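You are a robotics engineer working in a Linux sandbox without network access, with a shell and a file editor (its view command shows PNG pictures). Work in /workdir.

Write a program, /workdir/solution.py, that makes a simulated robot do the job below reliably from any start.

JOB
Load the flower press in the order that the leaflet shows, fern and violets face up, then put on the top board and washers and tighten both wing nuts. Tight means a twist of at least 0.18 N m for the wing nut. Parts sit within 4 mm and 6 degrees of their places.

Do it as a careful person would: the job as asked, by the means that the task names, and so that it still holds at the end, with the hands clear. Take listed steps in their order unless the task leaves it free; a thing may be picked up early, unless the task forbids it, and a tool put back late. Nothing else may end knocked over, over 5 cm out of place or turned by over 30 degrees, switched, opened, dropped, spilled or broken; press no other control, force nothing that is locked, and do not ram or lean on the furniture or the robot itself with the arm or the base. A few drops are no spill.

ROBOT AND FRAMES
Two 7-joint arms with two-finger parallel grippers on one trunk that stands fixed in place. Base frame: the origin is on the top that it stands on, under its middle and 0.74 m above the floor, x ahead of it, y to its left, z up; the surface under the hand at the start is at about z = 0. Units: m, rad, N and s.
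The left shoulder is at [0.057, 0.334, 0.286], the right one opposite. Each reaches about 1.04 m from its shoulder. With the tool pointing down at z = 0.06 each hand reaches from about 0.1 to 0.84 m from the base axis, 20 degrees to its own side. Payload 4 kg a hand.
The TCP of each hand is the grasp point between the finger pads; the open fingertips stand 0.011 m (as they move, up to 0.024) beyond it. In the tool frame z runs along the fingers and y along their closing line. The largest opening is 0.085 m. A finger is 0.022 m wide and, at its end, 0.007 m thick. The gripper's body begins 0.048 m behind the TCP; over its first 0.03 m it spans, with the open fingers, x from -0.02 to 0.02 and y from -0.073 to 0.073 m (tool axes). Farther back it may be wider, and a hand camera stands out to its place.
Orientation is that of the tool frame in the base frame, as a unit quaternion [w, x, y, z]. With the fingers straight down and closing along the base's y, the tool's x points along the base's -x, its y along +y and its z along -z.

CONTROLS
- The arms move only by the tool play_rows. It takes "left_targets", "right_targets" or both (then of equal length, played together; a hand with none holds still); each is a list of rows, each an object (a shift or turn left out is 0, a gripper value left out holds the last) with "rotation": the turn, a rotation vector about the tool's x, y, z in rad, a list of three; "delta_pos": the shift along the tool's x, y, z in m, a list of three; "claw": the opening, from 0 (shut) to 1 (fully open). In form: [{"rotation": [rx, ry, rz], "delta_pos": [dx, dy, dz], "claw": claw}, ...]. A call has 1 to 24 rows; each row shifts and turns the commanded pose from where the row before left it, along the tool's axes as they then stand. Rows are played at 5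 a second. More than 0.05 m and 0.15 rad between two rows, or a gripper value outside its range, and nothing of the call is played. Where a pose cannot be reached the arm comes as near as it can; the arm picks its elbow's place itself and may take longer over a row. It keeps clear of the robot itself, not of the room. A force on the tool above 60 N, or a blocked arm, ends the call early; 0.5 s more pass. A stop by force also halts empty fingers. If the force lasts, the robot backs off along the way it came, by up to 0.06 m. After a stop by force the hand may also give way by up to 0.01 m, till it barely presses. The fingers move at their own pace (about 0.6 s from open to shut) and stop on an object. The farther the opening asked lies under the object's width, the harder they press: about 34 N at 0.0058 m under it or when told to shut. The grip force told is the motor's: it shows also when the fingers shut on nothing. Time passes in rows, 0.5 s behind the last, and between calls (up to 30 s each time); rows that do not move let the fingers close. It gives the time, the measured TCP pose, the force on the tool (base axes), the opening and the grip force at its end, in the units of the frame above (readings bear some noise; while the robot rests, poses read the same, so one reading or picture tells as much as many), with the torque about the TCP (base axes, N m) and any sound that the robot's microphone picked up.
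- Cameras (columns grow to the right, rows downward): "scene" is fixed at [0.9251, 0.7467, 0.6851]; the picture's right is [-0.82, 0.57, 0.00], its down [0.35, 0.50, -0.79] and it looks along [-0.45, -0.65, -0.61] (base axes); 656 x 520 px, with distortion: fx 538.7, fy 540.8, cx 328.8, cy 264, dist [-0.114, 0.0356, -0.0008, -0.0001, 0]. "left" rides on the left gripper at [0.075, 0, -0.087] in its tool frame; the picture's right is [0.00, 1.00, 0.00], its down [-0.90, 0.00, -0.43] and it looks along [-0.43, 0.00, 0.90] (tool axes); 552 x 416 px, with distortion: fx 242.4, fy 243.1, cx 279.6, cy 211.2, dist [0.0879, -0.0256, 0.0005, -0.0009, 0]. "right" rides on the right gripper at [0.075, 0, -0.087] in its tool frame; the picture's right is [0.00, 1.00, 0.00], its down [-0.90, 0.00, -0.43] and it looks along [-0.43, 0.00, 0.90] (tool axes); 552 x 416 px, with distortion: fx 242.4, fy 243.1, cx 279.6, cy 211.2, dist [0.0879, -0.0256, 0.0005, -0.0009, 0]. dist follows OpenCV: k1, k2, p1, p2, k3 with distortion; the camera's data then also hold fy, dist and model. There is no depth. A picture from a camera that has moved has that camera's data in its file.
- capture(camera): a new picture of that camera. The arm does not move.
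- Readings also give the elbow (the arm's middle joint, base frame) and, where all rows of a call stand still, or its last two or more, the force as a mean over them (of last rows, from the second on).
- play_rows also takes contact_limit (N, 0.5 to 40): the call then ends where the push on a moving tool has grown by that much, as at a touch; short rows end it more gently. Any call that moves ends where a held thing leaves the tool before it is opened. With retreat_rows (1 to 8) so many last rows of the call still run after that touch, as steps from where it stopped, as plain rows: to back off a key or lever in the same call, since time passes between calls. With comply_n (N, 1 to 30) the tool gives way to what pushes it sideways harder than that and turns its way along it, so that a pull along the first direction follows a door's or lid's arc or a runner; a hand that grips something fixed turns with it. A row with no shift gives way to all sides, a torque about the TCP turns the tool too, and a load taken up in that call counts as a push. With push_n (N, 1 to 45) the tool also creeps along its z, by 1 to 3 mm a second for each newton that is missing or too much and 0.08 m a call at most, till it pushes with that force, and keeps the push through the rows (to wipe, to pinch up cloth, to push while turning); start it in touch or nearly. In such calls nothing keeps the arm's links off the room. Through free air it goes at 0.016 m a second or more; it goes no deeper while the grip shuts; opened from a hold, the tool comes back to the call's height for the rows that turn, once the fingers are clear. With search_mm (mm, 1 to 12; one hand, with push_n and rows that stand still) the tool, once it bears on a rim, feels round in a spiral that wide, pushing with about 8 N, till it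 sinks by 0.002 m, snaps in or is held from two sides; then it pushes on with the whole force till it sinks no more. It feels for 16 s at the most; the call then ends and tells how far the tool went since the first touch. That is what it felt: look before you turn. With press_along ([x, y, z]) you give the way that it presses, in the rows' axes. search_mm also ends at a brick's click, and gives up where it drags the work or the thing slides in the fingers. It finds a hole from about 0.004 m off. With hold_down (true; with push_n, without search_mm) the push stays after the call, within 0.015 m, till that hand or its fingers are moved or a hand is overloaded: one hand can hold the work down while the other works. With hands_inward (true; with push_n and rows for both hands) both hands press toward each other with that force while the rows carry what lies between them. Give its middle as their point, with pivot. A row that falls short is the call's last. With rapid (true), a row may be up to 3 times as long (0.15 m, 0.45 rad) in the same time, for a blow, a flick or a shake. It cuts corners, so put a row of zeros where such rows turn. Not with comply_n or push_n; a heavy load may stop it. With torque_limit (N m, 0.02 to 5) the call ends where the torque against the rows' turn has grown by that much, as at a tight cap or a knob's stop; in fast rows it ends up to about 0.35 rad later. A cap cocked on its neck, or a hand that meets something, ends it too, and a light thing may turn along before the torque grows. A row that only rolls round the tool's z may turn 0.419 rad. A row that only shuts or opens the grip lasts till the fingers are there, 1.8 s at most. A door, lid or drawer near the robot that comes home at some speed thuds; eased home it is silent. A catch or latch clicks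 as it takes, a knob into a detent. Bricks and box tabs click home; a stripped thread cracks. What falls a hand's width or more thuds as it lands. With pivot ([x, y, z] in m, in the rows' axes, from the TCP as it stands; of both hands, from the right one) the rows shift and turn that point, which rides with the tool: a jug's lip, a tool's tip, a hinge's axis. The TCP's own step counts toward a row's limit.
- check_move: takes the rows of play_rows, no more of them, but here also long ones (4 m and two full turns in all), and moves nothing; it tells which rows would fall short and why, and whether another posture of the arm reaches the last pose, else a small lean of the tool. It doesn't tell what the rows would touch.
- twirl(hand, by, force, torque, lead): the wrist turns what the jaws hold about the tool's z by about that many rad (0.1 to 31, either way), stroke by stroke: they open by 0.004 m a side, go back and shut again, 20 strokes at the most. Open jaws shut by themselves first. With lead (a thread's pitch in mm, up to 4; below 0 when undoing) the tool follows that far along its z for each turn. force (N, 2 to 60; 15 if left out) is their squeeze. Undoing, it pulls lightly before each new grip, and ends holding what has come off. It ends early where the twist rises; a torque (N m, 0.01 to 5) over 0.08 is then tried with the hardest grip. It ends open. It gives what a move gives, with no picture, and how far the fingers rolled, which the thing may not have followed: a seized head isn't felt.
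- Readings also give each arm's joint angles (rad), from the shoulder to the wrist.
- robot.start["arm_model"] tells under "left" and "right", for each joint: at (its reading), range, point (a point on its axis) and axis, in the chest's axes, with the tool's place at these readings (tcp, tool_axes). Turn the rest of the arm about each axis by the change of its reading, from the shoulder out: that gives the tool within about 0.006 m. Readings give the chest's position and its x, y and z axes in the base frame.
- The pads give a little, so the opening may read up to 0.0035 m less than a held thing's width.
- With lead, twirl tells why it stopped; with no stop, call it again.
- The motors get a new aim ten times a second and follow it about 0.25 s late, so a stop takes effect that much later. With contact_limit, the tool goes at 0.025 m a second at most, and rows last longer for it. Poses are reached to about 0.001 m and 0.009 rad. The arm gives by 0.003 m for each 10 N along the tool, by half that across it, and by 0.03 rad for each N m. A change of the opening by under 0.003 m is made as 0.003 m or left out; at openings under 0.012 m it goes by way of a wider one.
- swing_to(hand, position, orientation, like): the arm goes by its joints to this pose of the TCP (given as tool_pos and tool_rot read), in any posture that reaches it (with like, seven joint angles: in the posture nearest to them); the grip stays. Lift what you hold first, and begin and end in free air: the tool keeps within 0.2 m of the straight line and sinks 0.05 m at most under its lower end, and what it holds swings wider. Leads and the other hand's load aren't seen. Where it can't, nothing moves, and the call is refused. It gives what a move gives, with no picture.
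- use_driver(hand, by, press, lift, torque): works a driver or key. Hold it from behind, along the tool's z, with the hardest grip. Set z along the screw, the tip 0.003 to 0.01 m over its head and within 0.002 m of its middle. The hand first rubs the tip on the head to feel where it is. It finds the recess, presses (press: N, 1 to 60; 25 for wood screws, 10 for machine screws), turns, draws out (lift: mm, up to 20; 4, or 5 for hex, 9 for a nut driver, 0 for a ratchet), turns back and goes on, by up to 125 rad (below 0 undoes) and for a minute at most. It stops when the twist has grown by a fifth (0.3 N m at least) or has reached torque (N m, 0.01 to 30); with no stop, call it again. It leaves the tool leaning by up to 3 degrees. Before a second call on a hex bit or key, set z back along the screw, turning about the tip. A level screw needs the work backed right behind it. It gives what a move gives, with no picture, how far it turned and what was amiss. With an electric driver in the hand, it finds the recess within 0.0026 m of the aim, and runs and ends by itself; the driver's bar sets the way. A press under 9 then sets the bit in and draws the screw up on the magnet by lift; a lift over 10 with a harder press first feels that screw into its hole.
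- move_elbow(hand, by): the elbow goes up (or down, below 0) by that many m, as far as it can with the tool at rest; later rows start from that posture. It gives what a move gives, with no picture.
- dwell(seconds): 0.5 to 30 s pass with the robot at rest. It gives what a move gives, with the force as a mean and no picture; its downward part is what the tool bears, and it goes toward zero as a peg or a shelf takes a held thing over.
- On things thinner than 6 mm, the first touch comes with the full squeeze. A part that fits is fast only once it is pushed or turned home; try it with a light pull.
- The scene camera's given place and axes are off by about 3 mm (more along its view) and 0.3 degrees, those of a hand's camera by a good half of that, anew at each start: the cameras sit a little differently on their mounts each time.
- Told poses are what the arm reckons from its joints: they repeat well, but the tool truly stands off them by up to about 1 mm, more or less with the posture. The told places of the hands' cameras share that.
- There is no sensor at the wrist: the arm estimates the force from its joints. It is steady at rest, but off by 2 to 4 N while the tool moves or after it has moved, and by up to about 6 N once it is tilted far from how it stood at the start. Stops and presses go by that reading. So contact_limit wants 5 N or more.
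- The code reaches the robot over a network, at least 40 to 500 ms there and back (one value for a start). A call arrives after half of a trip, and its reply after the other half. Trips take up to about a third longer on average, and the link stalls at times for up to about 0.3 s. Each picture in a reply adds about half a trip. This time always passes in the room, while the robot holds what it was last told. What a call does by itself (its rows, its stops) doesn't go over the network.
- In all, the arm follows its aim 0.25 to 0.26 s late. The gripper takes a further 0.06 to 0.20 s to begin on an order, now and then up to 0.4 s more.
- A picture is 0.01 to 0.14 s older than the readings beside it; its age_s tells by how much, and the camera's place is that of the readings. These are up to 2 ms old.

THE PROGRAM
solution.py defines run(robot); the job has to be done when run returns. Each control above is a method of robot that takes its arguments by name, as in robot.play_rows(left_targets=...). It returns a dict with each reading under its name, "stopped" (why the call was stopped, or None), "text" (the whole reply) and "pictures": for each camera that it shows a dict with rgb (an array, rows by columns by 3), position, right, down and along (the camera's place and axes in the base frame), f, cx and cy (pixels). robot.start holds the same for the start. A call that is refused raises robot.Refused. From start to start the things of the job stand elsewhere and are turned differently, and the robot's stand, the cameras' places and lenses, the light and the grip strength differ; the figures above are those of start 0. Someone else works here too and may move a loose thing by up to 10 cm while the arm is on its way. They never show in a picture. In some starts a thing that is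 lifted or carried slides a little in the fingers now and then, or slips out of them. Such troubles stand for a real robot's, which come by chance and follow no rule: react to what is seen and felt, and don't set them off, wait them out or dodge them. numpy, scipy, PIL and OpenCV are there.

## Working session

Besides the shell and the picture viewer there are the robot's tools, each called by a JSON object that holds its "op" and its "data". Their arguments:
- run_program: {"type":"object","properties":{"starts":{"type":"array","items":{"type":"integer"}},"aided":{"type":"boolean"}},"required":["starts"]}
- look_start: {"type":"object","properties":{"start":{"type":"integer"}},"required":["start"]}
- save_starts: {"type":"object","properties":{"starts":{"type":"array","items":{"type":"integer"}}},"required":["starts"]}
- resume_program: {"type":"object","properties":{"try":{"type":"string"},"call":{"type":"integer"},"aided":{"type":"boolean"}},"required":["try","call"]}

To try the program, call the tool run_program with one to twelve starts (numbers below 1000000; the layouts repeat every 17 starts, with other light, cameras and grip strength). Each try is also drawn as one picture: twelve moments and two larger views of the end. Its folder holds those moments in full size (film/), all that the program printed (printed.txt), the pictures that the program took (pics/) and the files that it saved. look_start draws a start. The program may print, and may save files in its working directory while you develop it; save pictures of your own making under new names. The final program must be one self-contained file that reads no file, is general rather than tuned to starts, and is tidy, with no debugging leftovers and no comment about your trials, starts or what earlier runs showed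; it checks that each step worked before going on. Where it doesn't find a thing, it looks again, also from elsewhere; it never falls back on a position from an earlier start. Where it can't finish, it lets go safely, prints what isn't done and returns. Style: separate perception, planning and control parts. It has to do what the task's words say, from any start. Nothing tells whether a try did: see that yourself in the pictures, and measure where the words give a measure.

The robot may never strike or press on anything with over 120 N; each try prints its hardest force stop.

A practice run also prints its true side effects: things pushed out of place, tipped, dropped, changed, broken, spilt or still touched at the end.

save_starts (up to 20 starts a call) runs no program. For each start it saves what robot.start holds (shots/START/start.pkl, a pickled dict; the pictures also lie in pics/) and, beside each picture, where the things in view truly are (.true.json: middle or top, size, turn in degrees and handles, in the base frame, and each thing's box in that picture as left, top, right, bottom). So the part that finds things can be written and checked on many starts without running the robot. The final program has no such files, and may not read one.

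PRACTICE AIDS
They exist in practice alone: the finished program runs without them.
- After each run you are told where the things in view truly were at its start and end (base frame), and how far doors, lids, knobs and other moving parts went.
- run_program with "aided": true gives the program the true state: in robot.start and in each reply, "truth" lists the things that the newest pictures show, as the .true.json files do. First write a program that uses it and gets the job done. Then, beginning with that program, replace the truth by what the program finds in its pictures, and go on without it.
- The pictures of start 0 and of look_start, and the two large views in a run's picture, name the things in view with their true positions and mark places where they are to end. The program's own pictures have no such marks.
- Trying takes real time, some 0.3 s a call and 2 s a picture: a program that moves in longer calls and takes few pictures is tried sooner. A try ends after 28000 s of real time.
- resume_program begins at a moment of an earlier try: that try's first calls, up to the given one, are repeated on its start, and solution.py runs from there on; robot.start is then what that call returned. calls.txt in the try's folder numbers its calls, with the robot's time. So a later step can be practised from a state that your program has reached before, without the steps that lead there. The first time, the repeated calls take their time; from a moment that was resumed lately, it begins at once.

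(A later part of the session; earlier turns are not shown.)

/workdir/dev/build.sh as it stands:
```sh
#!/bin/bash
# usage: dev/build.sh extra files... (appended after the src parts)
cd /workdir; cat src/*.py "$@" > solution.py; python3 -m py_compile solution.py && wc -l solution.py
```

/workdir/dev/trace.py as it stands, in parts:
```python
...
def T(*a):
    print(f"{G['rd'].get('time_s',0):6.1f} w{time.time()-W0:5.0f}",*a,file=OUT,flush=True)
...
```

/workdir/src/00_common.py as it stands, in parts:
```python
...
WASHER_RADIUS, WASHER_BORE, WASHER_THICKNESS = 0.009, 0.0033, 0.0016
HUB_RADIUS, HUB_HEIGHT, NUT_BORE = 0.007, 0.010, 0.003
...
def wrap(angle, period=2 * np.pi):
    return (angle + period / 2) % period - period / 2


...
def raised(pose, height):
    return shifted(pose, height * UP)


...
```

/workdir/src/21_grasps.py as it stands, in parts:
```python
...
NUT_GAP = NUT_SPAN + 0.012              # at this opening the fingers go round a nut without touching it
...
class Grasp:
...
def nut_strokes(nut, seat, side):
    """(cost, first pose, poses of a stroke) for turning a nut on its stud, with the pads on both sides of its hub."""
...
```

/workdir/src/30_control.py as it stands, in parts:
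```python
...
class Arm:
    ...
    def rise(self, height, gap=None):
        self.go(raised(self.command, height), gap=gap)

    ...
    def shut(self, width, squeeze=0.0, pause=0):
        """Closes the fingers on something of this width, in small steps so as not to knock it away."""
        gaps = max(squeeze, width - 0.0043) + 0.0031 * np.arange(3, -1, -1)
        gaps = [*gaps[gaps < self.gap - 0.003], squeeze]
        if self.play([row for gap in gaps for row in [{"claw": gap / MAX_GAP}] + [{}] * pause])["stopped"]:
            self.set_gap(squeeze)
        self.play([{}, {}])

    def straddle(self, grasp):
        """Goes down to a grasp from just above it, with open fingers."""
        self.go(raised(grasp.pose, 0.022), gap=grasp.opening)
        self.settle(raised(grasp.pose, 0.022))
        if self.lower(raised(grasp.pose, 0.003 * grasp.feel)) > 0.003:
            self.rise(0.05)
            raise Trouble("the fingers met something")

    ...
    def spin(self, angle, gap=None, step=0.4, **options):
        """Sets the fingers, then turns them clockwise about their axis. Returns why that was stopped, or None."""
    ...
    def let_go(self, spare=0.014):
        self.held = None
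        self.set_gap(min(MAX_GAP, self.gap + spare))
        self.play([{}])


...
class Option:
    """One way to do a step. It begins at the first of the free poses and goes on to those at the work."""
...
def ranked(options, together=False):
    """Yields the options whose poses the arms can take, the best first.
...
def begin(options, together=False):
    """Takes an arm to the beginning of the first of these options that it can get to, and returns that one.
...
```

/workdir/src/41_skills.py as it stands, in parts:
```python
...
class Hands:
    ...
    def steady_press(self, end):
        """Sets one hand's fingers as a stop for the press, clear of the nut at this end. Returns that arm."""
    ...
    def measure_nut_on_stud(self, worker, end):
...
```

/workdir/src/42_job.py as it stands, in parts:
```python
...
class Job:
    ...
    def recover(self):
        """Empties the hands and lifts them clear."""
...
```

```bash
cd /workdir && cat > dev/refeel.py <<'EOF'

_tb=Job.tighten_both
def tb(self):
    _tb(self)
    with suppress(Trouble):
        end=0; hands=self.hands; self.recover(); worker=hands.steady_press(end).other
        nut=hands.measure_nut_on_stud(worker,end)
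        strokes=nut_strokes(nut,self.layout.stack_top+WASHER_THICKNESS,worker.side)
        option=begin(ranked([Option(worker,[raised(first,0.04)],stroke,cost+20*(first[3]-stroke[-1][3]<1.5),NUT_GAP,first) for cost,first,stroke in strokes],together=True),together=True)
        worker.straddle(Grasp(option.detail,2*HUB_RADIUS,NUT_GAP))
        worker.spin(0.03); idle=worker.twist; worker.shut(2*HUB_RADIUS); tw=[]
        for k in range(25):
            worker.spin(0.04); tw.append(round(worker.twist-idle,2))
            if tw[-1]>0.26: break
        worker.let_go(NUT_GAP-worker.gap); worker.command=worker.pose; worker.rise(0.06)
        nut2=hands.measure_nut_on_stud(worker,end)
        T('REFEEL',tw,'yaw change',round(np.degrees(wrap(nut2.yaw-nut.yaw,np.pi)),1))
Job.tighten_both=tb
EOF
dev/build.sh dev/trace.py dev/refeel.py; df -h /workdir | tail -1
```

```text
2973 solution.py
/dev/vda        252G  3.3G   78G   4% /
```

{"op": "run_program", "data": {"starts": [1712,1713,1714,1715,1716,1717,1718,1719,1720,1721,1722,1723]}}

```text
start 1712: the program ran to its end; ended at 924 s after 663 calls; force stops 0; side effects: none; picture: runs/046_start1712/film.png
truly, at the start (base frame, m): press base middle [0.486, -0.013, 0.032], turned 3.0 degrees; vent card middle [0.636, -0.22, 0.016], turned 85.0 degrees; fern blotter middle [0.489, 0.236, 0.015], turned 93.0 degrees; cover blotter middle [0.472, -0.206, 0.015], turned 85.0 degrees; vent card middle [0.391, -0.199, 0.016], turned 85.0 degrees; violet blotter middle [0.554, -0.213, 0.015], turned 85.0 degrees; cover blotter middle [0.653, 0.245, 0.015], turned 93.0 degrees; vent card middle [0.571, 0.24, 0.016], turned 93.0 degrees; top board middle [0.407, 0.231, 0.02], turned 93.0 degrees;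 washer middle [0.462, -0.339, 0.015], turned 85.0 degrees; washer middle [0.482, 0.369, 0.015], turned 93.0 degrees; wing nut middle [0.51, -0.358, 0.013], turned -25.0 degrees; wing nut middle [0.562, 0.374, 0.016], turned -177.0 degrees; right sheet rack middle [0.528, 0.264, 0.009], turned 93.0 degrees; flower press leaflet middle [0.219, -0.012, 0.133], turned 92.0 degrees; left sheet rack middle [0.511, -0.235, 0.009], turned 85.0 degrees
truly, at the end (base frame, m): press base middle [0.49, -0.012, 0.032], turned -7.0 degrees; fern blotter middle [0.489, -0.013, 0.024], turned -7.0 degrees; cover blotter middle [0.49, -0.012, 0.033], turned 174.0 degrees; vent card middle [0.49, -0.012, 0.021], turned 174.0 degrees; violet blotter middle [0.49, -0.012, 0.031], turned 174.0 degrees; cover blotter middle [0.489, -0.014, 0.026], turned -6.0 degrees; vent card middle [0.49, -0.013, 0.028], turned -7.0 degrees; top board middle [0.491, -0.012, 0.043], turned 174.0 degrees; washer middle [0.418, -0.005, 0.049], turned -30.0 degrees; washer middle [0.561, -0.021, 0.049], turned -73.0 degrees; wing nut middle [0.561, -0.021, 0.06], turned -95.0 degrees; wing nut middle [0.418, -0.004, 0.06], turned 57.0 degrees
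Trouble: the wing nut slipped out of the right hand.
Trouble: the fingers did not shut on it squarely.
Done: the press is loaded and both wing nuts are tight.
robot time 924.4 cpu 38 pics 110

start 1713: the program ran to its end; ended at 850 s after 612 calls; force stops 0; side effects: none; picture: runs/046_start1713/film.png
truly, at the start (base frame, m): press base middle [0.445, 0.021, 0.032], turned 45.0 degrees; vent card middle [0.375, -0.248, 0.016], turned 41.0 degrees; fern blotter middle [0.603, 0.183, 0.015], turned 43.0 degrees; cover blotter middle [0.266, -0.125, 0.015], turned 41.0 degrees; vent card middle [0.212, -0.063, 0.016], turned 41.0 degrees; violet blotter middle [0.321, -0.186, 0.015], turned 41.0 degrees; cover blotter middle [0.714, 0.062, 0.015], turned 43.0 degrees; vent card middle [0.659, 0.122, 0.016], turned 43.0 degrees; top board middle [0.547, 0.243, 0.02], turned 43.0 degrees; washer middle [0.166, -0.214, 0.015], turned 41.0 degrees; washer middle [0.702, 0.273, 0.015], turned 43.0 degrees; wing nut middle [0.207, -0.277, 0.012], turned 117.0 degrees; wing nut middle [0.756, 0.214, 0.016], turned 133.0 degrees; right sheet rack middle [0.65, 0.17, 0.009], turned 43.0 degrees; flower press leaflet middle [0.235, 0.207, 0.133], turned 43.0 degrees; left sheet rack middle [0.274, -0.173, 0.009], turned 41.0 degrees
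truly, at the end (base frame, m): press base middle [0.445, 0.021, 0.032], turned 40.0 degrees; fern blotter middle [0.446, 0.021, 0.024], turned -140.0 degrees; cover blotter middle [0.446, 0.021, 0.026], turned 40.0 degrees; vent card middle [0.446, 0.021, 0.021], turned 39.0 degrees; violet blotter middle [0.446, 0.021, 0.031], turned 40.0 degrees; cover blotter middle [0.445, 0.021, 0.033], turned 40.0 degrees; vent card middle [0.446, 0.021, 0.028], turned 40.0 degrees; top board middle [0.446, 0.022, 0.043], turned 41.0 degrees; washer middle [0.5, 0.067, 0.049], turned -55.0 degrees; washer middle [0.39, -0.025, 0.049], turned 106.0 degrees; wing nut middle [0.501, 0.067, 0.06], turned 114.0 degrees; wing nut middle [0.39, -0.025, 0.06], turned 100.0 degrees
Done: the press is loaded and both wing nuts are tight.
robot time 849.9 cpu 32 pics 101

start 1714: the program ran to its end; ended at 776 s after 553 calls; force stops 0; side effects: none; picture: runs/046_start1714/film.png
truly, at the start (base frame, m): press base middle [0.404, 0.012, 0.032], turned 132.0 degrees; vent card middle [0.384, -0.253, 0.016], turned 49.0 degrees; fern blotter middle [0.593, 0.176, 0.015], turned 48.0 degrees; cover blotter middle [0.259, -0.147, 0.015], turned 49.0 degrees; vent card middle [0.197, -0.093, 0.016], turned 49.0 degrees; violet blotter middle [0.321, -0.2, 0.015], turned 49.0 degrees; cover blotter middle [0.714, 0.066, 0.015], turned 48.0 degrees; vent card middle [0.653, 0.121, 0.016], turned 48.0 degrees; top board middle [0.532, 0.231, 0.02], turned 48.0 degrees; washer middle [0.173, -0.249, 0.015], turned 49.0 degrees; washer middle [0.683, 0.275, 0.015], turned 48.0 degrees; wing nut middle [0.2, -0.288, 0.013], turned 112.0 degrees; wing nut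 middle [0.742, 0.221, 0.016], turned 138.0 degrees; right sheet rack middle [0.64, 0.168, 0.009], turned 48.0 degrees; left sheet rack middle [0.273, -0.193, 0.009], turned 49.0 degrees; flower press leaflet middle [0.216, 0.188, 0.133], turned 41.0 degrees
truly, at the end (base frame, m): press base middle [0.404, 0.018, 0.032], turned 124.0 degrees; vent card middle [0.404, 0.018, 0.035], turned 124.0 degrees; fern blotter middle [0.404, 0.017, 0.024], turned -56.0 degrees; cover blotter middle [0.404, 0.018, 0.026], turned 124.0 degrees; vent card middle [0.405, 0.017, 0.021], turned -56.0 degrees; violet blotter middle [0.404, 0.018, 0.031], turned 124.0 degrees; cover blotter middle [0.404, 0.018, 0.033], turned -56.0 degrees; vent card middle [0.404, 0.017, 0.028], turned -56.0 degrees; top board middle [0.403, 0.017, 0.043], turned -56.0 degrees; washer middle [0.444, -0.042, 0.049], turned 86.0 degrees; washer middle [0.363, 0.077, 0.05], turned -5.0 degrees; wing nut middle [0.444, -0.042, 0.06], turned -173.0 degrees; wing nut middle [0.363, 0.077, 0.06], turned -127.0 degrees
Done: the press is loaded and both wing nuts are tight.
robot time 775.5 cpu 27 pics 93

start 1715: the program ran to its end; ended at 991 s after 764 calls; force stops 0; side effects: none; picture: runs/046_start1715/film.png
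truly, at the start (base frame, m): press base middle [0.45, -0.02, 0.032], turned 90.0 degrees; vent card middle [0.581, -0.263, 0.016], turned 90.0 degrees; fern blotter middle [0.428, 0.233, 0.015], turned 87.0 degrees; cover blotter middle [0.417, -0.261, 0.015], turned 90.0 degrees; vent card middle [0.335, -0.261, 0.016], turned 90.0 degrees; violet blotter middle [0.499, -0.262, 0.015], turned 90.0 degrees; cover blotter middle [0.592, 0.224, 0.015], turned 87.0 degrees; vent card middle [0.51, 0.228, 0.016], turned 87.0 degrees; top board middle [0.346, 0.237, 0.02], turned 87.0 degrees; washer middle [0.417, -0.395, 0.015], turned 90.0 degrees; washer middle [0.436, 0.367, 0.015], turned 87.0 degrees; wing nut middle [0.507, -0.427, 0.008], turned -11.0 degrees; wing nut middle [0.516, 0.362, 0.016], turned 177.0 degrees; left sheet rack middle [0.458, -0.288, 0.009], turned 90.0 degrees; right sheet rack middle [0.47, 0.257, 0.009], turned 87.0 degrees; flower press leaflet middle [0.171, -0.013, 0.133], turned 93.0 degrees
truly, at the end (base frame, m): press base middle [0.451, -0.017, 0.032], turned 83.0 degrees; fern blotter middle [0.451, -0.016, 0.024], turned -97.0 degrees; vent card middle [0.451, -0.016, 0.021], turned 83.0 degrees; cover blotter middle [0.452, -0.017, 0.033], turned 83.0 degrees; top board middle [0.451, -0.017, 0.043], turned 84.0 degrees; washer middle [0.443, -0.088, 0.049], turned 104.0 degrees; washer middle [0.46, 0.055, 0.049], turned 106.0 degrees; wing nut middle [0.46, 0.055, 0.06], turned -50.0 degrees; wing nut middle [0.443, -0.088, 0.06], turned 146.0 degrees
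Trouble: the fern blotter slipped out of the right hand.
Trouble: the fern blotter does not go over the studs.
Done: the press is loaded and both wing nuts are tight.
robot time 991.4 cpu 40 pics 130

start 1716: the program ran to its end; ended at 859 s after 615 calls; force stops 0; side effects: none; picture: runs/046_start1716/film.png
truly, at the start (base frame, m): press base middle [0.445, 0.01, 0.032], turned -48.0 degrees; vent card middle [0.385, -0.263, 0.016], turned 45.0 degrees; fern blotter middle [0.581, 0.183, 0.015], turned 49.0 degrees; cover blotter middle [0.269, -0.146, 0.015], turned 45.0 degrees; vent card middle [0.212, -0.088, 0.016], turned 45.0 degrees; violet blotter middle [0.327, -0.204, 0.015], turned 45.0 degrees; cover blotter middle [0.704, 0.075, 0.015], turned 49.0 degrees; vent card middle [0.642, 0.129, 0.016], turned 49.0 degrees; top board middle [0.519, 0.237, 0.02], turned 49.0 degrees; washer middle [0.175, -0.241, 0.015], turned 45.0 degrees; washer middle [0.67, 0.284, 0.015], turned 49.0 degrees; wing nut middle [0.231, -0.298, 0.016], turned 135.0 degrees; wing nut middle [0.691, 0.4, 0.007], turned -107.0 degrees; flower press leaflet middle [0.237, 0.192, 0.133], turned 43.0 degrees; left sheet rack middle [0.28, -0.193, 0.009], turned 45.0 degrees; right sheet rack middle [0.629, 0.176, 0.009], turned 49.0 degrees
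truly, at the end (base frame, m): press base middle [0.447, 0.013, 0.032], turned -54.0 degrees; fern blotter middle [0.447, 0.012, 0.024], turned -53.0 degrees; cover blotter middle [0.447, 0.014, 0.026], turned 126.0 degrees; vent card middle [0.446, 0.013, 0.021], turned 126.0 degrees; violet blotter middle [0.446, 0.013, 0.031], turned 126.0 degrees; cover blotter middle [0.447, 0.013, 0.033], turned -54.0 degrees; vent card middle [0.448, 0.013, 0.028], turned -54.0 degrees; top board middle [0.446, 0.012, 0.043], turned -53.0 degrees; washer middle [0.489, -0.046, 0.049], turned 79.0 degrees; washer middle [0.403, 0.071, 0.049], turned 14.0 degrees; wing nut middle [0.404, 0.071, 0.06], turned -154.0 degrees; wing nut middle [0.489, -0.045, 0.06], turned 7.0 degrees
Trouble: the fingers did not shut on it squarely.
Done: the press is loaded and both wing nuts are tight.
robot time 858.6 cpu 40 pics 103

start 1717: the program ran to its end; ended at 1123 s after 800 calls; force stops 0; side effects: none; picture: runs/046_start1717/film.png
truly, at the start (base frame, m): press base middle [0.45, 0.08, 0.032], turned 90.0 degrees; vent card middle [0.584, -0.145, 0.016], turned 92.0 degrees; fern blotter middle [0.439, 0.335, 0.015], turned 97.0 degrees; cover blotter middle [0.42, -0.152, 0.015], turned 92.0 degrees; vent card middle [0.338, -0.156, 0.016], turned 92.0 degrees; violet blotter middle [0.502, -0.149, 0.015], turned 92.0 degrees; cover blotter middle [0.601, 0.356, 0.015], turned 97.0 degrees; vent card middle [0.52, 0.346, 0.016], turned 97.0 degrees; top board middle [0.357, 0.324, 0.02], turned 97.0 degrees; washer middle [0.426, -0.286, 0.015], turned 92.0 degrees; washer middle [0.422, 0.468, 0.015], turned 97.0 degrees; wing nut middle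 [0.496, -0.302, 0.013], turned 64.0 degrees; wing nut middle [0.502, 0.478, 0.016], turned -173.0 degrees; right sheet rack middle [0.476, 0.366, 0.009], turned 97.0 degrees; flower press leaflet middle [0.175, -0.016, 0.133], turned 92.0 degrees; left sheet rack middle [0.462, -0.177, 0.009], turned 92.0 degrees
truly, at the end (base frame, m): press base middle [0.45, 0.08, 0.032], turned 90.0 degrees; fern blotter middle [0.45, 0.081, 0.024], turned 90.0 degrees; cover blotter middle [0.451, 0.08, 0.032], turned 90.0 degrees; vent card middle [0.45, 0.08, 0.021], turned 90.0 degrees; violet blotter middle [0.451, 0.08, 0.031], turned 90.0 degrees; cover blotter middle [0.45, 0.082, 0.026], turned 90.0 degrees; vent card middle [0.45, 0.081, 0.028], turned 90.0 degrees; top board middle [0.451, 0.081, 0.042], turned 90.0 degrees; washer middle [0.45, 0.008, 0.049], turned 158.0 degrees; washer middle [0.451, 0.153, 0.049], turned 57.0 degrees; wing nut middle [0.451, 0.152, 0.066], turned 1.0 degrees; wing nut middle [0.438, 0.334, 0.016], turned 71.0 degrees
Trouble: no arm can get there.
Trouble: no arm can get there.
Trouble: no arm can get there.
Trouble: no arm can get there.
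Trouble: no arm can get there.
Trouble: no arm can get there.
Trouble: no arm can get there.
Trouble: no arm can get there.
Trouble: no arm can get there.
Trouble: no arm can get there.
Trouble: no arm can get there.
Trouble: no arm can get there.
Trouble: no arm can get there.
Trouble: no arm can get there.
Giving up, as a step failed 14 times. Not done: putting on the wing nuts, tightening the wing nuts.
robot time 1122.5 cpu 105 pics 144

start 1718: the program ran to its end; ended at 985 s after 679 calls; force stops 0; side effects: none; picture: runs/046_start1718/film.png
truly, at the start (base frame, m): press base middle [0.45, -0.02, 0.032], turned 90.0 degrees; vent card middle [0.58, -0.289, 0.016], turned 86.0 degrees; fern blotter middle [0.416, 0.221, 0.015], turned 87.0 degrees; cover blotter middle [0.417, -0.278, 0.015], turned 86.0 degrees; vent card middle [0.335, -0.272, 0.016], turned 86.0 degrees; violet blotter middle [0.499, -0.283, 0.015], turned 86.0 degrees; cover blotter middle [0.58, 0.212, 0.015], turned 87.0 degrees; vent card middle [0.498, 0.216, 0.016], turned 87.0 degrees; top board middle [0.334, 0.226, 0.02], turned 87.0 degrees; washer middle [0.409, -0.412, 0.015], turned 86.0 degrees; washer middle [0.425, 0.355, 0.015], turned 87.0 degrees; wing nut middle [0.489, -0.417, 0.016], turned 176.0 degrees; wing nut middle [0.35, 0.444, 0.007], turned -145.0 degrees; left sheet rack middle [0.456, -0.307, 0.009], turned 86.0 degrees; right sheet rack middle [0.459, 0.245, 0.009], turned 87.0 degrees; flower press leaflet middle [0.17, -0.02, 0.133], turned 90.0 degrees
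truly, at the end (base frame, m): press base middle [0.451, -0.018, 0.032], turned 84.0 degrees; vent card middle [0.452, -0.019, 0.028], turned 84.0 degrees; fern blotter middle [0.451, -0.017, 0.024], turned 84.0 degrees; vent card middle [0.451, -0.017, 0.021], turned 85.0 degrees; violet blotter middle [0.451, -0.018, 0.031], turned 85.0 degrees; top board middle [0.45, -0.017, 0.043], turned 85.0 degrees; washer middle [0.458, 0.054, 0.049], turned -74.0 degrees; wing nut middle [0.444, -0.089, 0.06], turned 143.0 degrees; wing nut middle [0.458, 0.054, 0.06], turned -37.0 degrees
Trouble: the press is not where it was.
Trouble: the press is not to be seen from close by.
Trouble: the press is not to be seen from close by.
Done: the press is loaded and both wing nuts are tight.
robot time 984.8 cpu 43 pics 121

start 1719: the program ran to its end; ended at 1011 s after 753 calls; force stops 0; side effects: none; picture: runs/046_start1719/film.png
truly, at the start (base frame, m): press base middle [0.403, 0.021, 0.032], turned 135.0 degrees; vent card middle [0.671, -0.053, 0.016], turned 132.0 degrees; fern blotter middle [0.225, 0.178, 0.015], turned 135.0 degrees; cover blotter middle [0.549, -0.163, 0.015], turned 132.0 degrees; vent card middle [0.488, -0.217, 0.016], turned 132.0 degrees; violet blotter middle [0.61, -0.108, 0.015], turned 132.0 degrees; cover blotter middle [0.34, 0.295, 0.015], turned 135.0 degrees; vent card middle [0.282, 0.236, 0.016], turned 135.0 degrees; top board middle [0.167, 0.119, 0.02], turned 135.0 degrees; washer middle [0.639, -0.261, 0.015], turned 132.0 degrees; washer middle [0.13, 0.272, 0.015], turned 135.0 degrees; wing nut middle [0.703, -0.243, 0.007], turned -84.0 degrees; wing nut middle [0.026, 0.235, 0.007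], turned -76.0 degrees; left sheet rack middle [0.597, -0.154, 0.009], turned 132.0 degrees; flower press leaflet middle [0.259, -0.231, 0.133], turned 133.0 degrees; right sheet rack middle [0.235, 0.225, 0.009], turned 135.0 degrees
truly, at the end (base frame, m): press base middle [0.406, 0.024, 0.032], turned 128.0 degrees; vent card middle [0.406, 0.024, 0.035], turned -52.0 degrees; fern blotter middle [0.406, 0.025, 0.024], turned -52.0 degrees; cover blotter middle [0.407, 0.024, 0.026], turned -52.0 degrees; vent card middle [0.406, 0.024, 0.021], turned -52.0 degrees; violet blotter middle [0.405, 0.025, 0.031], turned 128.0 degrees; cover blotter middle [0.407, 0.024, 0.033], turned -53.0 degrees; vent card middle [0.406, 0.025, 0.028], turned -52.0 degrees; top board middle [0.405, 0.024, 0.043], turned 129.0 degrees; washer middle [0.361, 0.08, 0.049], turned 150.0 degrees; washer middle [0.451, -0.032, 0.049], turned 77.0 degrees; wing nut middle [0.361, 0.081, 0.06], turned 2.0 degrees; wing nut middle [0.45, -0.032, 0.06], turned -170.0 degrees; moisture meter middle [-0.013, 0.719, 0.17], turned -45.0 degrees; copper watering jug middle [0.093, 0.915, 0.223], turned 155.0 degrees
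Trouble: the press is not where it was.
Trouble: the press is not where it was.
Done: the press is loaded and both wing nuts are tight.
robot time 1011.1 cpu 55 pics 131

start 1720: the program ran to its end; ended at 821 s after 580 calls; force stops 0; side effects: none; picture: runs/046_start1720/film.png
truly, at the start (base frame, m): press base middle [0.45, -0.02, 0.032], turned 90.0 degrees; vent card middle [0.598, -0.289, 0.016], turned 80.0 degrees; fern blotter middle [0.431, 0.245, 0.015], turned 96.0 degrees; cover blotter middle [0.437, -0.26, 0.015], turned 80.0 degrees; vent card middle [0.356, -0.246, 0.016], turned 80.0 degrees; violet blotter middle [0.518, -0.274, 0.015], turned 80.0 degrees; cover blotter middle [0.595, 0.263, 0.015], turned 96.0 degrees; vent card middle [0.513, 0.254, 0.016], turned 96.0 degrees; top board middle [0.35, 0.237, 0.02], turned 96.0 degrees; washer middle [0.414, -0.392, 0.015], turned 80.0 degrees; washer middle [0.418, 0.379, 0.015], turned 96.0 degrees; wing nut middle [0.515, -0.401, 0.013], turned 78.0 degrees; wing nut middle [0.497, 0.387, 0.016], turned -174.0 degrees; right sheet rack middle [0.469, 0.276, 0.009], turned 96.0 degrees; left sheet rack middle [0.473, -0.293, 0.009], turned 80.0 degrees; flower press leaflet middle [0.17, -0.014, 0.133], turned 92.0 degrees
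truly, at the end (base frame, m): press base middle [0.445, -0.011, 0.032], turned 83.0 degrees; vent card middle [0.445, -0.011, 0.028], turned 83.0 degrees; fern blotter middle [0.445, -0.012, 0.024], turned 83.0 degrees; cover blotter middle [0.446, -0.012, 0.026], turned 82.0 degrees; vent card middle [0.445, -0.011, 0.021], turned 82.0 degrees; violet blotter middle [0.445, -0.012, 0.031], turned 82.0 degrees; cover blotter middle [0.445, -0.011, 0.033], turned 82.0 degrees; top board middle [0.445, -0.012, 0.043], turned 83.0 degrees; washer middle [0.436, -0.083, 0.049], turned 111.0 degrees; washer middle [0.454, 0.06, 0.049], turned 18.0 degrees; wing nut middle [0.454, 0.06, 0.06], turned 1.0 degrees; wing nut middle [0.436, -0.083, 0.06], turned 149.0 degrees; seedling tray middle [0.38, 0.81, 0.194], turned -90.0 degrees; moisture meter middle [0.65, 0.767, 0.17], turned -90.0 degrees
Done: the press is loaded and both wing nuts are tight.
robot time 820.6 cpu 27 pics 91

start 1721: the program ran to its end; ended at 850 s after 575 calls; force stops 0; side effects: none; picture: runs/046_start1721/film.png
truly, at the start (base frame, m): press base middle [0.45, -0.02, 0.032], turned 90.0 degrees; vent card middle [0.608, -0.248, 0.016], turned 94.0 degrees; fern blotter middle [0.418, 0.235, 0.015], turned 83.0 degrees; cover blotter middle [0.444, -0.26, 0.015], turned 94.0 degrees; vent card middle [0.362, -0.266, 0.016], turned 94.0 degrees; violet blotter middle [0.526, -0.254, 0.015], turned 94.0 degrees; cover blotter middle [0.581, 0.216, 0.015], turned 83.0 degrees; vent card middle [0.499, 0.226, 0.016], turned 83.0 degrees; top board middle [0.336, 0.245, 0.02], turned 83.0 degrees; washer middle [0.455, -0.394, 0.015], turned 94.0 degrees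; washer middle [0.434, 0.368, 0.015], turned 83.0 degrees; wing nut middle [0.525, -0.402, 0.013], turned -34.0 degrees; wing nut middle [0.514, 0.359, 0.016], turned 173.0 degrees; right sheet rack middle [0.462, 0.256, 0.009], turned 83.0 degrees; left sheet rack middle [0.487, -0.283, 0.009], turned 94.0 degrees; flower press leaflet middle [0.169, -0.026, 0.133], turned 89.0 degrees
truly, at the end (base frame, m): press base middle [0.449, -0.016, 0.032], turned 84.0 degrees; vent card middle [0.449, -0.015, 0.028], turned 84.0 degrees; fern blotter middle [0.448, -0.016, 0.024], turned 84.0 degrees; vent card middle [0.449, -0.017, 0.021], turned 84.0 degrees; top board middle [0.448, -0.015, 0.043], turned 85.0 degrees; washer middle [0.442, -0.087, 0.049], turned -74.0 degrees; washer middle [0.456, 0.055, 0.049], turned -28.0 degrees; wing nut middle [0.442, -0.088, 0.06], turned 145.0 degrees; wing nut middle [0.456, 0.056, 0.06], turned 153.0 degrees
Done: the press is loaded and both wing nuts are tight.
robot time 850.2 cpu 27 pics 91

start 1722: the program ran to its end; ended at 822 s after 591 calls; force stops 0; side effects: none; picture: runs/046_start1722/film.png
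truly, at the start (base frame, m): press base middle [0.418, -0.006, 0.032], turned 112.0 degrees; vent card middle [0.353, -0.261, 0.016], turned 43.0 degrees; fern blotter middle [0.599, 0.203, 0.015], turned 48.0 degrees; cover blotter middle [0.242, -0.141, 0.015], turned 43.0 degrees; vent card middle [0.186, -0.08, 0.016], turned 43.0 degrees; violet blotter middle [0.298, -0.201, 0.015], turned 43.0 degrees; cover blotter middle [0.722, 0.094, 0.015], turned 48.0 degrees; vent card middle [0.66, 0.149, 0.016], turned 48.0 degrees; top board middle [0.538, 0.258, 0.02], turned 48.0 degrees; washer middle [0.144, -0.233, 0.015], turned 43.0 degrees; washer middle [0.689, 0.303, 0.015], turned 48.0 degrees; wing nut middle [0.199, -0.291, 0.016], turned 133.0 degrees; wing nut middle [0.749, 0.249, 0.016], turned 138.0 degrees; flower press leaflet middle [0.227, 0.2, 0.133], turned 42.0 degrees; left sheet rack middle [0.251, -0.188, 0.009], turned 43.0 degrees; right sheet rack middle [0.647, 0.195, 0.009], turned 48.0 degrees
truly, at the end (base frame, m): press base middle [0.42, -0.002, 0.032], turned 104.0 degrees; vent card middle [0.42, -0.003, 0.035], turned 104.0 degrees; fern blotter middle [0.42, -0.003, 0.024], turned -76.0 degrees; cover blotter middle [0.42, -0.003, 0.026], turned 104.0 degrees; vent card middle [0.42, -0.003, 0.021], turned -76.0 degrees; violet blotter middle [0.42, -0.003, 0.031], turned 104.0 degrees; cover blotter middle [0.42, -0.003, 0.033], turned 104.0 degrees; vent card middle [0.42, -0.003, 0.028], turned 104.0 degrees; top board middle [0.42, -0.003, 0.043], turned -76.0 degrees; washer middle [0.437, -0.072, 0.049], turned 36.0 degrees; washer middle [0.403, 0.067, 0.049], turned -7.0 degrees; wing nut middle [0.437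, -0.072, 0.06], turned 161.0 degrees; wing nut middle [0.403, 0.068, 0.06], turned 3.0 degrees
Trouble: the fingers did not shut on it squarely.
Done: the press is loaded and both wing nuts are tight.
robot time 822.2 cpu 31 pics 103

start 1723: the program ran to its end; ended at 877 s after 640 calls; force stops 0; side effects: none; picture: runs/046_start1723/film.png
truly, at the start (base frame, m): press base middle [0.445, 0.021, 0.032], turned 45.0 degrees; vent card middle [0.402, -0.246, 0.016], turned 47.0 degrees; fern blotter middle [0.61, 0.213, 0.015], turned 50.0 degrees; cover blotter middle [0.281, -0.135, 0.015], turned 47.0 degrees; vent card middle [0.221, -0.08, 0.016], turned 47.0 degrees; violet blotter middle [0.342, -0.191, 0.015], turned 47.0 degrees; cover blotter middle [0.737, 0.108, 0.015], turned 50.0 degrees; vent card middle [0.674, 0.16, 0.016], turned 50.0 degrees; top board middle [0.547, 0.265, 0.02], turned 50.0 degrees; washer middle [0.191, -0.235, 0.015], turned 47.0 degrees; washer middle [0.696, 0.315, 0.015], turned 50.0 degrees; wing nut middle [0.246, -0.264, 0.013], turned 42.0 degrees; wing nut middle [0.758, 0.264, 0.016], turned 140.0 degrees; flower press leaflet middle [0.253, 0.224, 0.133], turned 47.0 degrees; right sheet rack middle [0.658, 0.206, 0.009], turned 50.0 degrees; left sheet rack middle [0.294, -0.182, 0.009], turned 47.0 degrees
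truly, at the end (base frame, m): press base middle [0.445, 0.024, 0.032], turned 40.0 degrees; fern blotter middle [0.445, 0.024, 0.024], turned -139.0 degrees; cover blotter middle [0.446, 0.025, 0.026], turned 40.0 degrees; vent card middle [0.445, 0.023, 0.021], turned 41.0 degrees; cover blotter middle [0.445, 0.023, 0.033], turned 40.0 degrees; vent card middle [0.444, 0.024, 0.028], turned 40.0 degrees; top board middle [0.445, 0.025, 0.043], turned 41.0 degrees; washer middle [0.39, -0.023, 0.049], turned 153.0 degrees; washer middle [0.499, 0.071, 0.049], turned -130.0 degrees; wing nut middle [0.39, -0.023, 0.06], turned 115.0 degrees; wing nut middle [0.5, 0.071, 0.06], turned 109.0 degrees
Trouble: the fingers did not shut on it squarely.
Trouble: the press is not where it was.
Done: the press is loaded and both wing nuts are tight.
robot time 877.4 cpu 38 pics 109
```

```bash
cd /workdir; grep -h REFEEL runs/046_*/trace.txt | cut -c1-200; grep -n "put_on_stud" runs/046_start1717/trace.txt | head -12 | cut -c1-150; python3 dev/faces.py 046
```

```text
 915.2 w 2479 REFEEL [0.12, 0.01, 0.03, 0.0, 0.07, 0.04, 0.08, 0.11, -0.03, 0.07, -0.02, 0.05, 0.19, 0.07, 0.19, 0.08, 0.09, 0.18, 0.04, 0.16, 0.1, 0.17, 0.05, 0.16, 0.24] yaw change -36.4
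 840.3 w 2662 REFEEL [0.04, -0.09, -0.05, -0.18, -0.17, -0.22, -0.04, 0.01, -0.25, 0.01, -0.1, -0.15, -0.1, -0.1, 0.04, -0.08, -0.02, -0.19, -0.06, 0.14, -0.13, -0.15, 0.04, 0.41] yaw change -30.6
 766.8 w 1998 REFEEL [0.08, -0.07, 0.04, -0.12, -0.13, -0.07, -0.17, -0.09, 0.03, -0.05, 0.03, 0.13, 0.06, 0.13, 0.16, -0.04, 0.07, 0.09, 0.06, 0.29] yaw change -23.1
 981.7 w 2734 REFEEL [0.07, 0.18, 0.06, 0.05, 0.0, -0.02, 0.01, 0.09, 0.09, 0.14, 0.12, 0.26, 0.38] yaw change -7.5
 849.7 w 2198 REFEEL [-0.05, 0.14, 0.06, 0.02, 0.01, 0.01, -0.02, 0.04, 0.07, 0.17, 0.16, 0.09, 0.1, 0.26, 0.21, 0.17, 0.39] yaw change -15.4
 974.7 w 2974 REFEEL [0.1, 0.11, 0.06, 0.05, 0.05, 0.12, 0.06, 0.06, 0.15, 0.08, 0.22, 0.24, 0.28] yaw change -8.4
1000.9 w 2419 REFEEL [-0.02, 0.06, 0.02, -0.05, -0.1, -0.12, -0.14, -0.15, -0.07, -0.12, -0.05, -0.08, -0.03, 0.0, 0.03, -0.01, 0.06, 0.23, 0.47] yaw change -19.7
 811.5 w 2511 REFEEL [-0.15, -0.14, -0.25, -0.2, -0.08, -0.2, -0.21, -0.22, -0.09, -0.03, 0.27] yaw change -1.2
 840.7 w 2473 REFEEL [0.02, -0.07, -0.06, -0.07, -0.02, -0.01, -0.08, 0.02, 0.13, 0.21, 0.2, 0.2, 0.19, 0.24, 0.26, 0.16, 0.48] yaw change -16.2
 812.1 w 2742 REFEEL [0.09, 0.07, 0.04, -0.11, -0.15, -0.13, -0.09, 0.0, 0.06, 0.17, 0.18, 0.22, 0.27] yaw change -7.4
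 868.1 w 2517 REFEEL [0.09, 0.08, 0.03, 0.07, 0.08, 0.02, 0.0, 0.01, 0.16, 0.07, 0.19, 0.07, 0.04, 0.05, -0.06, -0.13, -0.09, 0.02, 0.01, 0.02, 0.18, 0.49] yaw change -28.0
179: 337.4 w  518 @call 246 put_on_stud washer
203: 373.7 w  585 put_on_stud False washer -> None ======
204: 373.7 w  585 @call 278 put_on_stud washer
228: 412.3 w  660 put_on_stud False washer -> None ======
229: 412.3 w  660 @call 308 put_on_stud wing nut
266: 490.4 w  794 put_on_stud False wing nut -> None ======
267: 490.4 w  794 @call 363 put_on_stud wing nut
283: 514.0 w  826 !! put_on_stud False wing nut NoWay no arm can get there
311: 554.9 w  884 !! put_on_stud True wing nut NoWay no arm can get there
335: 597.2 w  945 !! put_on_stud True wing nut NoWay no arm can get there
359: 636.7 w 1001 !! put_on_stud True wing nut NoWay no arm can get there
383: 675.2 w 1055 !! put_on_stud True wing nut NoWay no arm can get there
```

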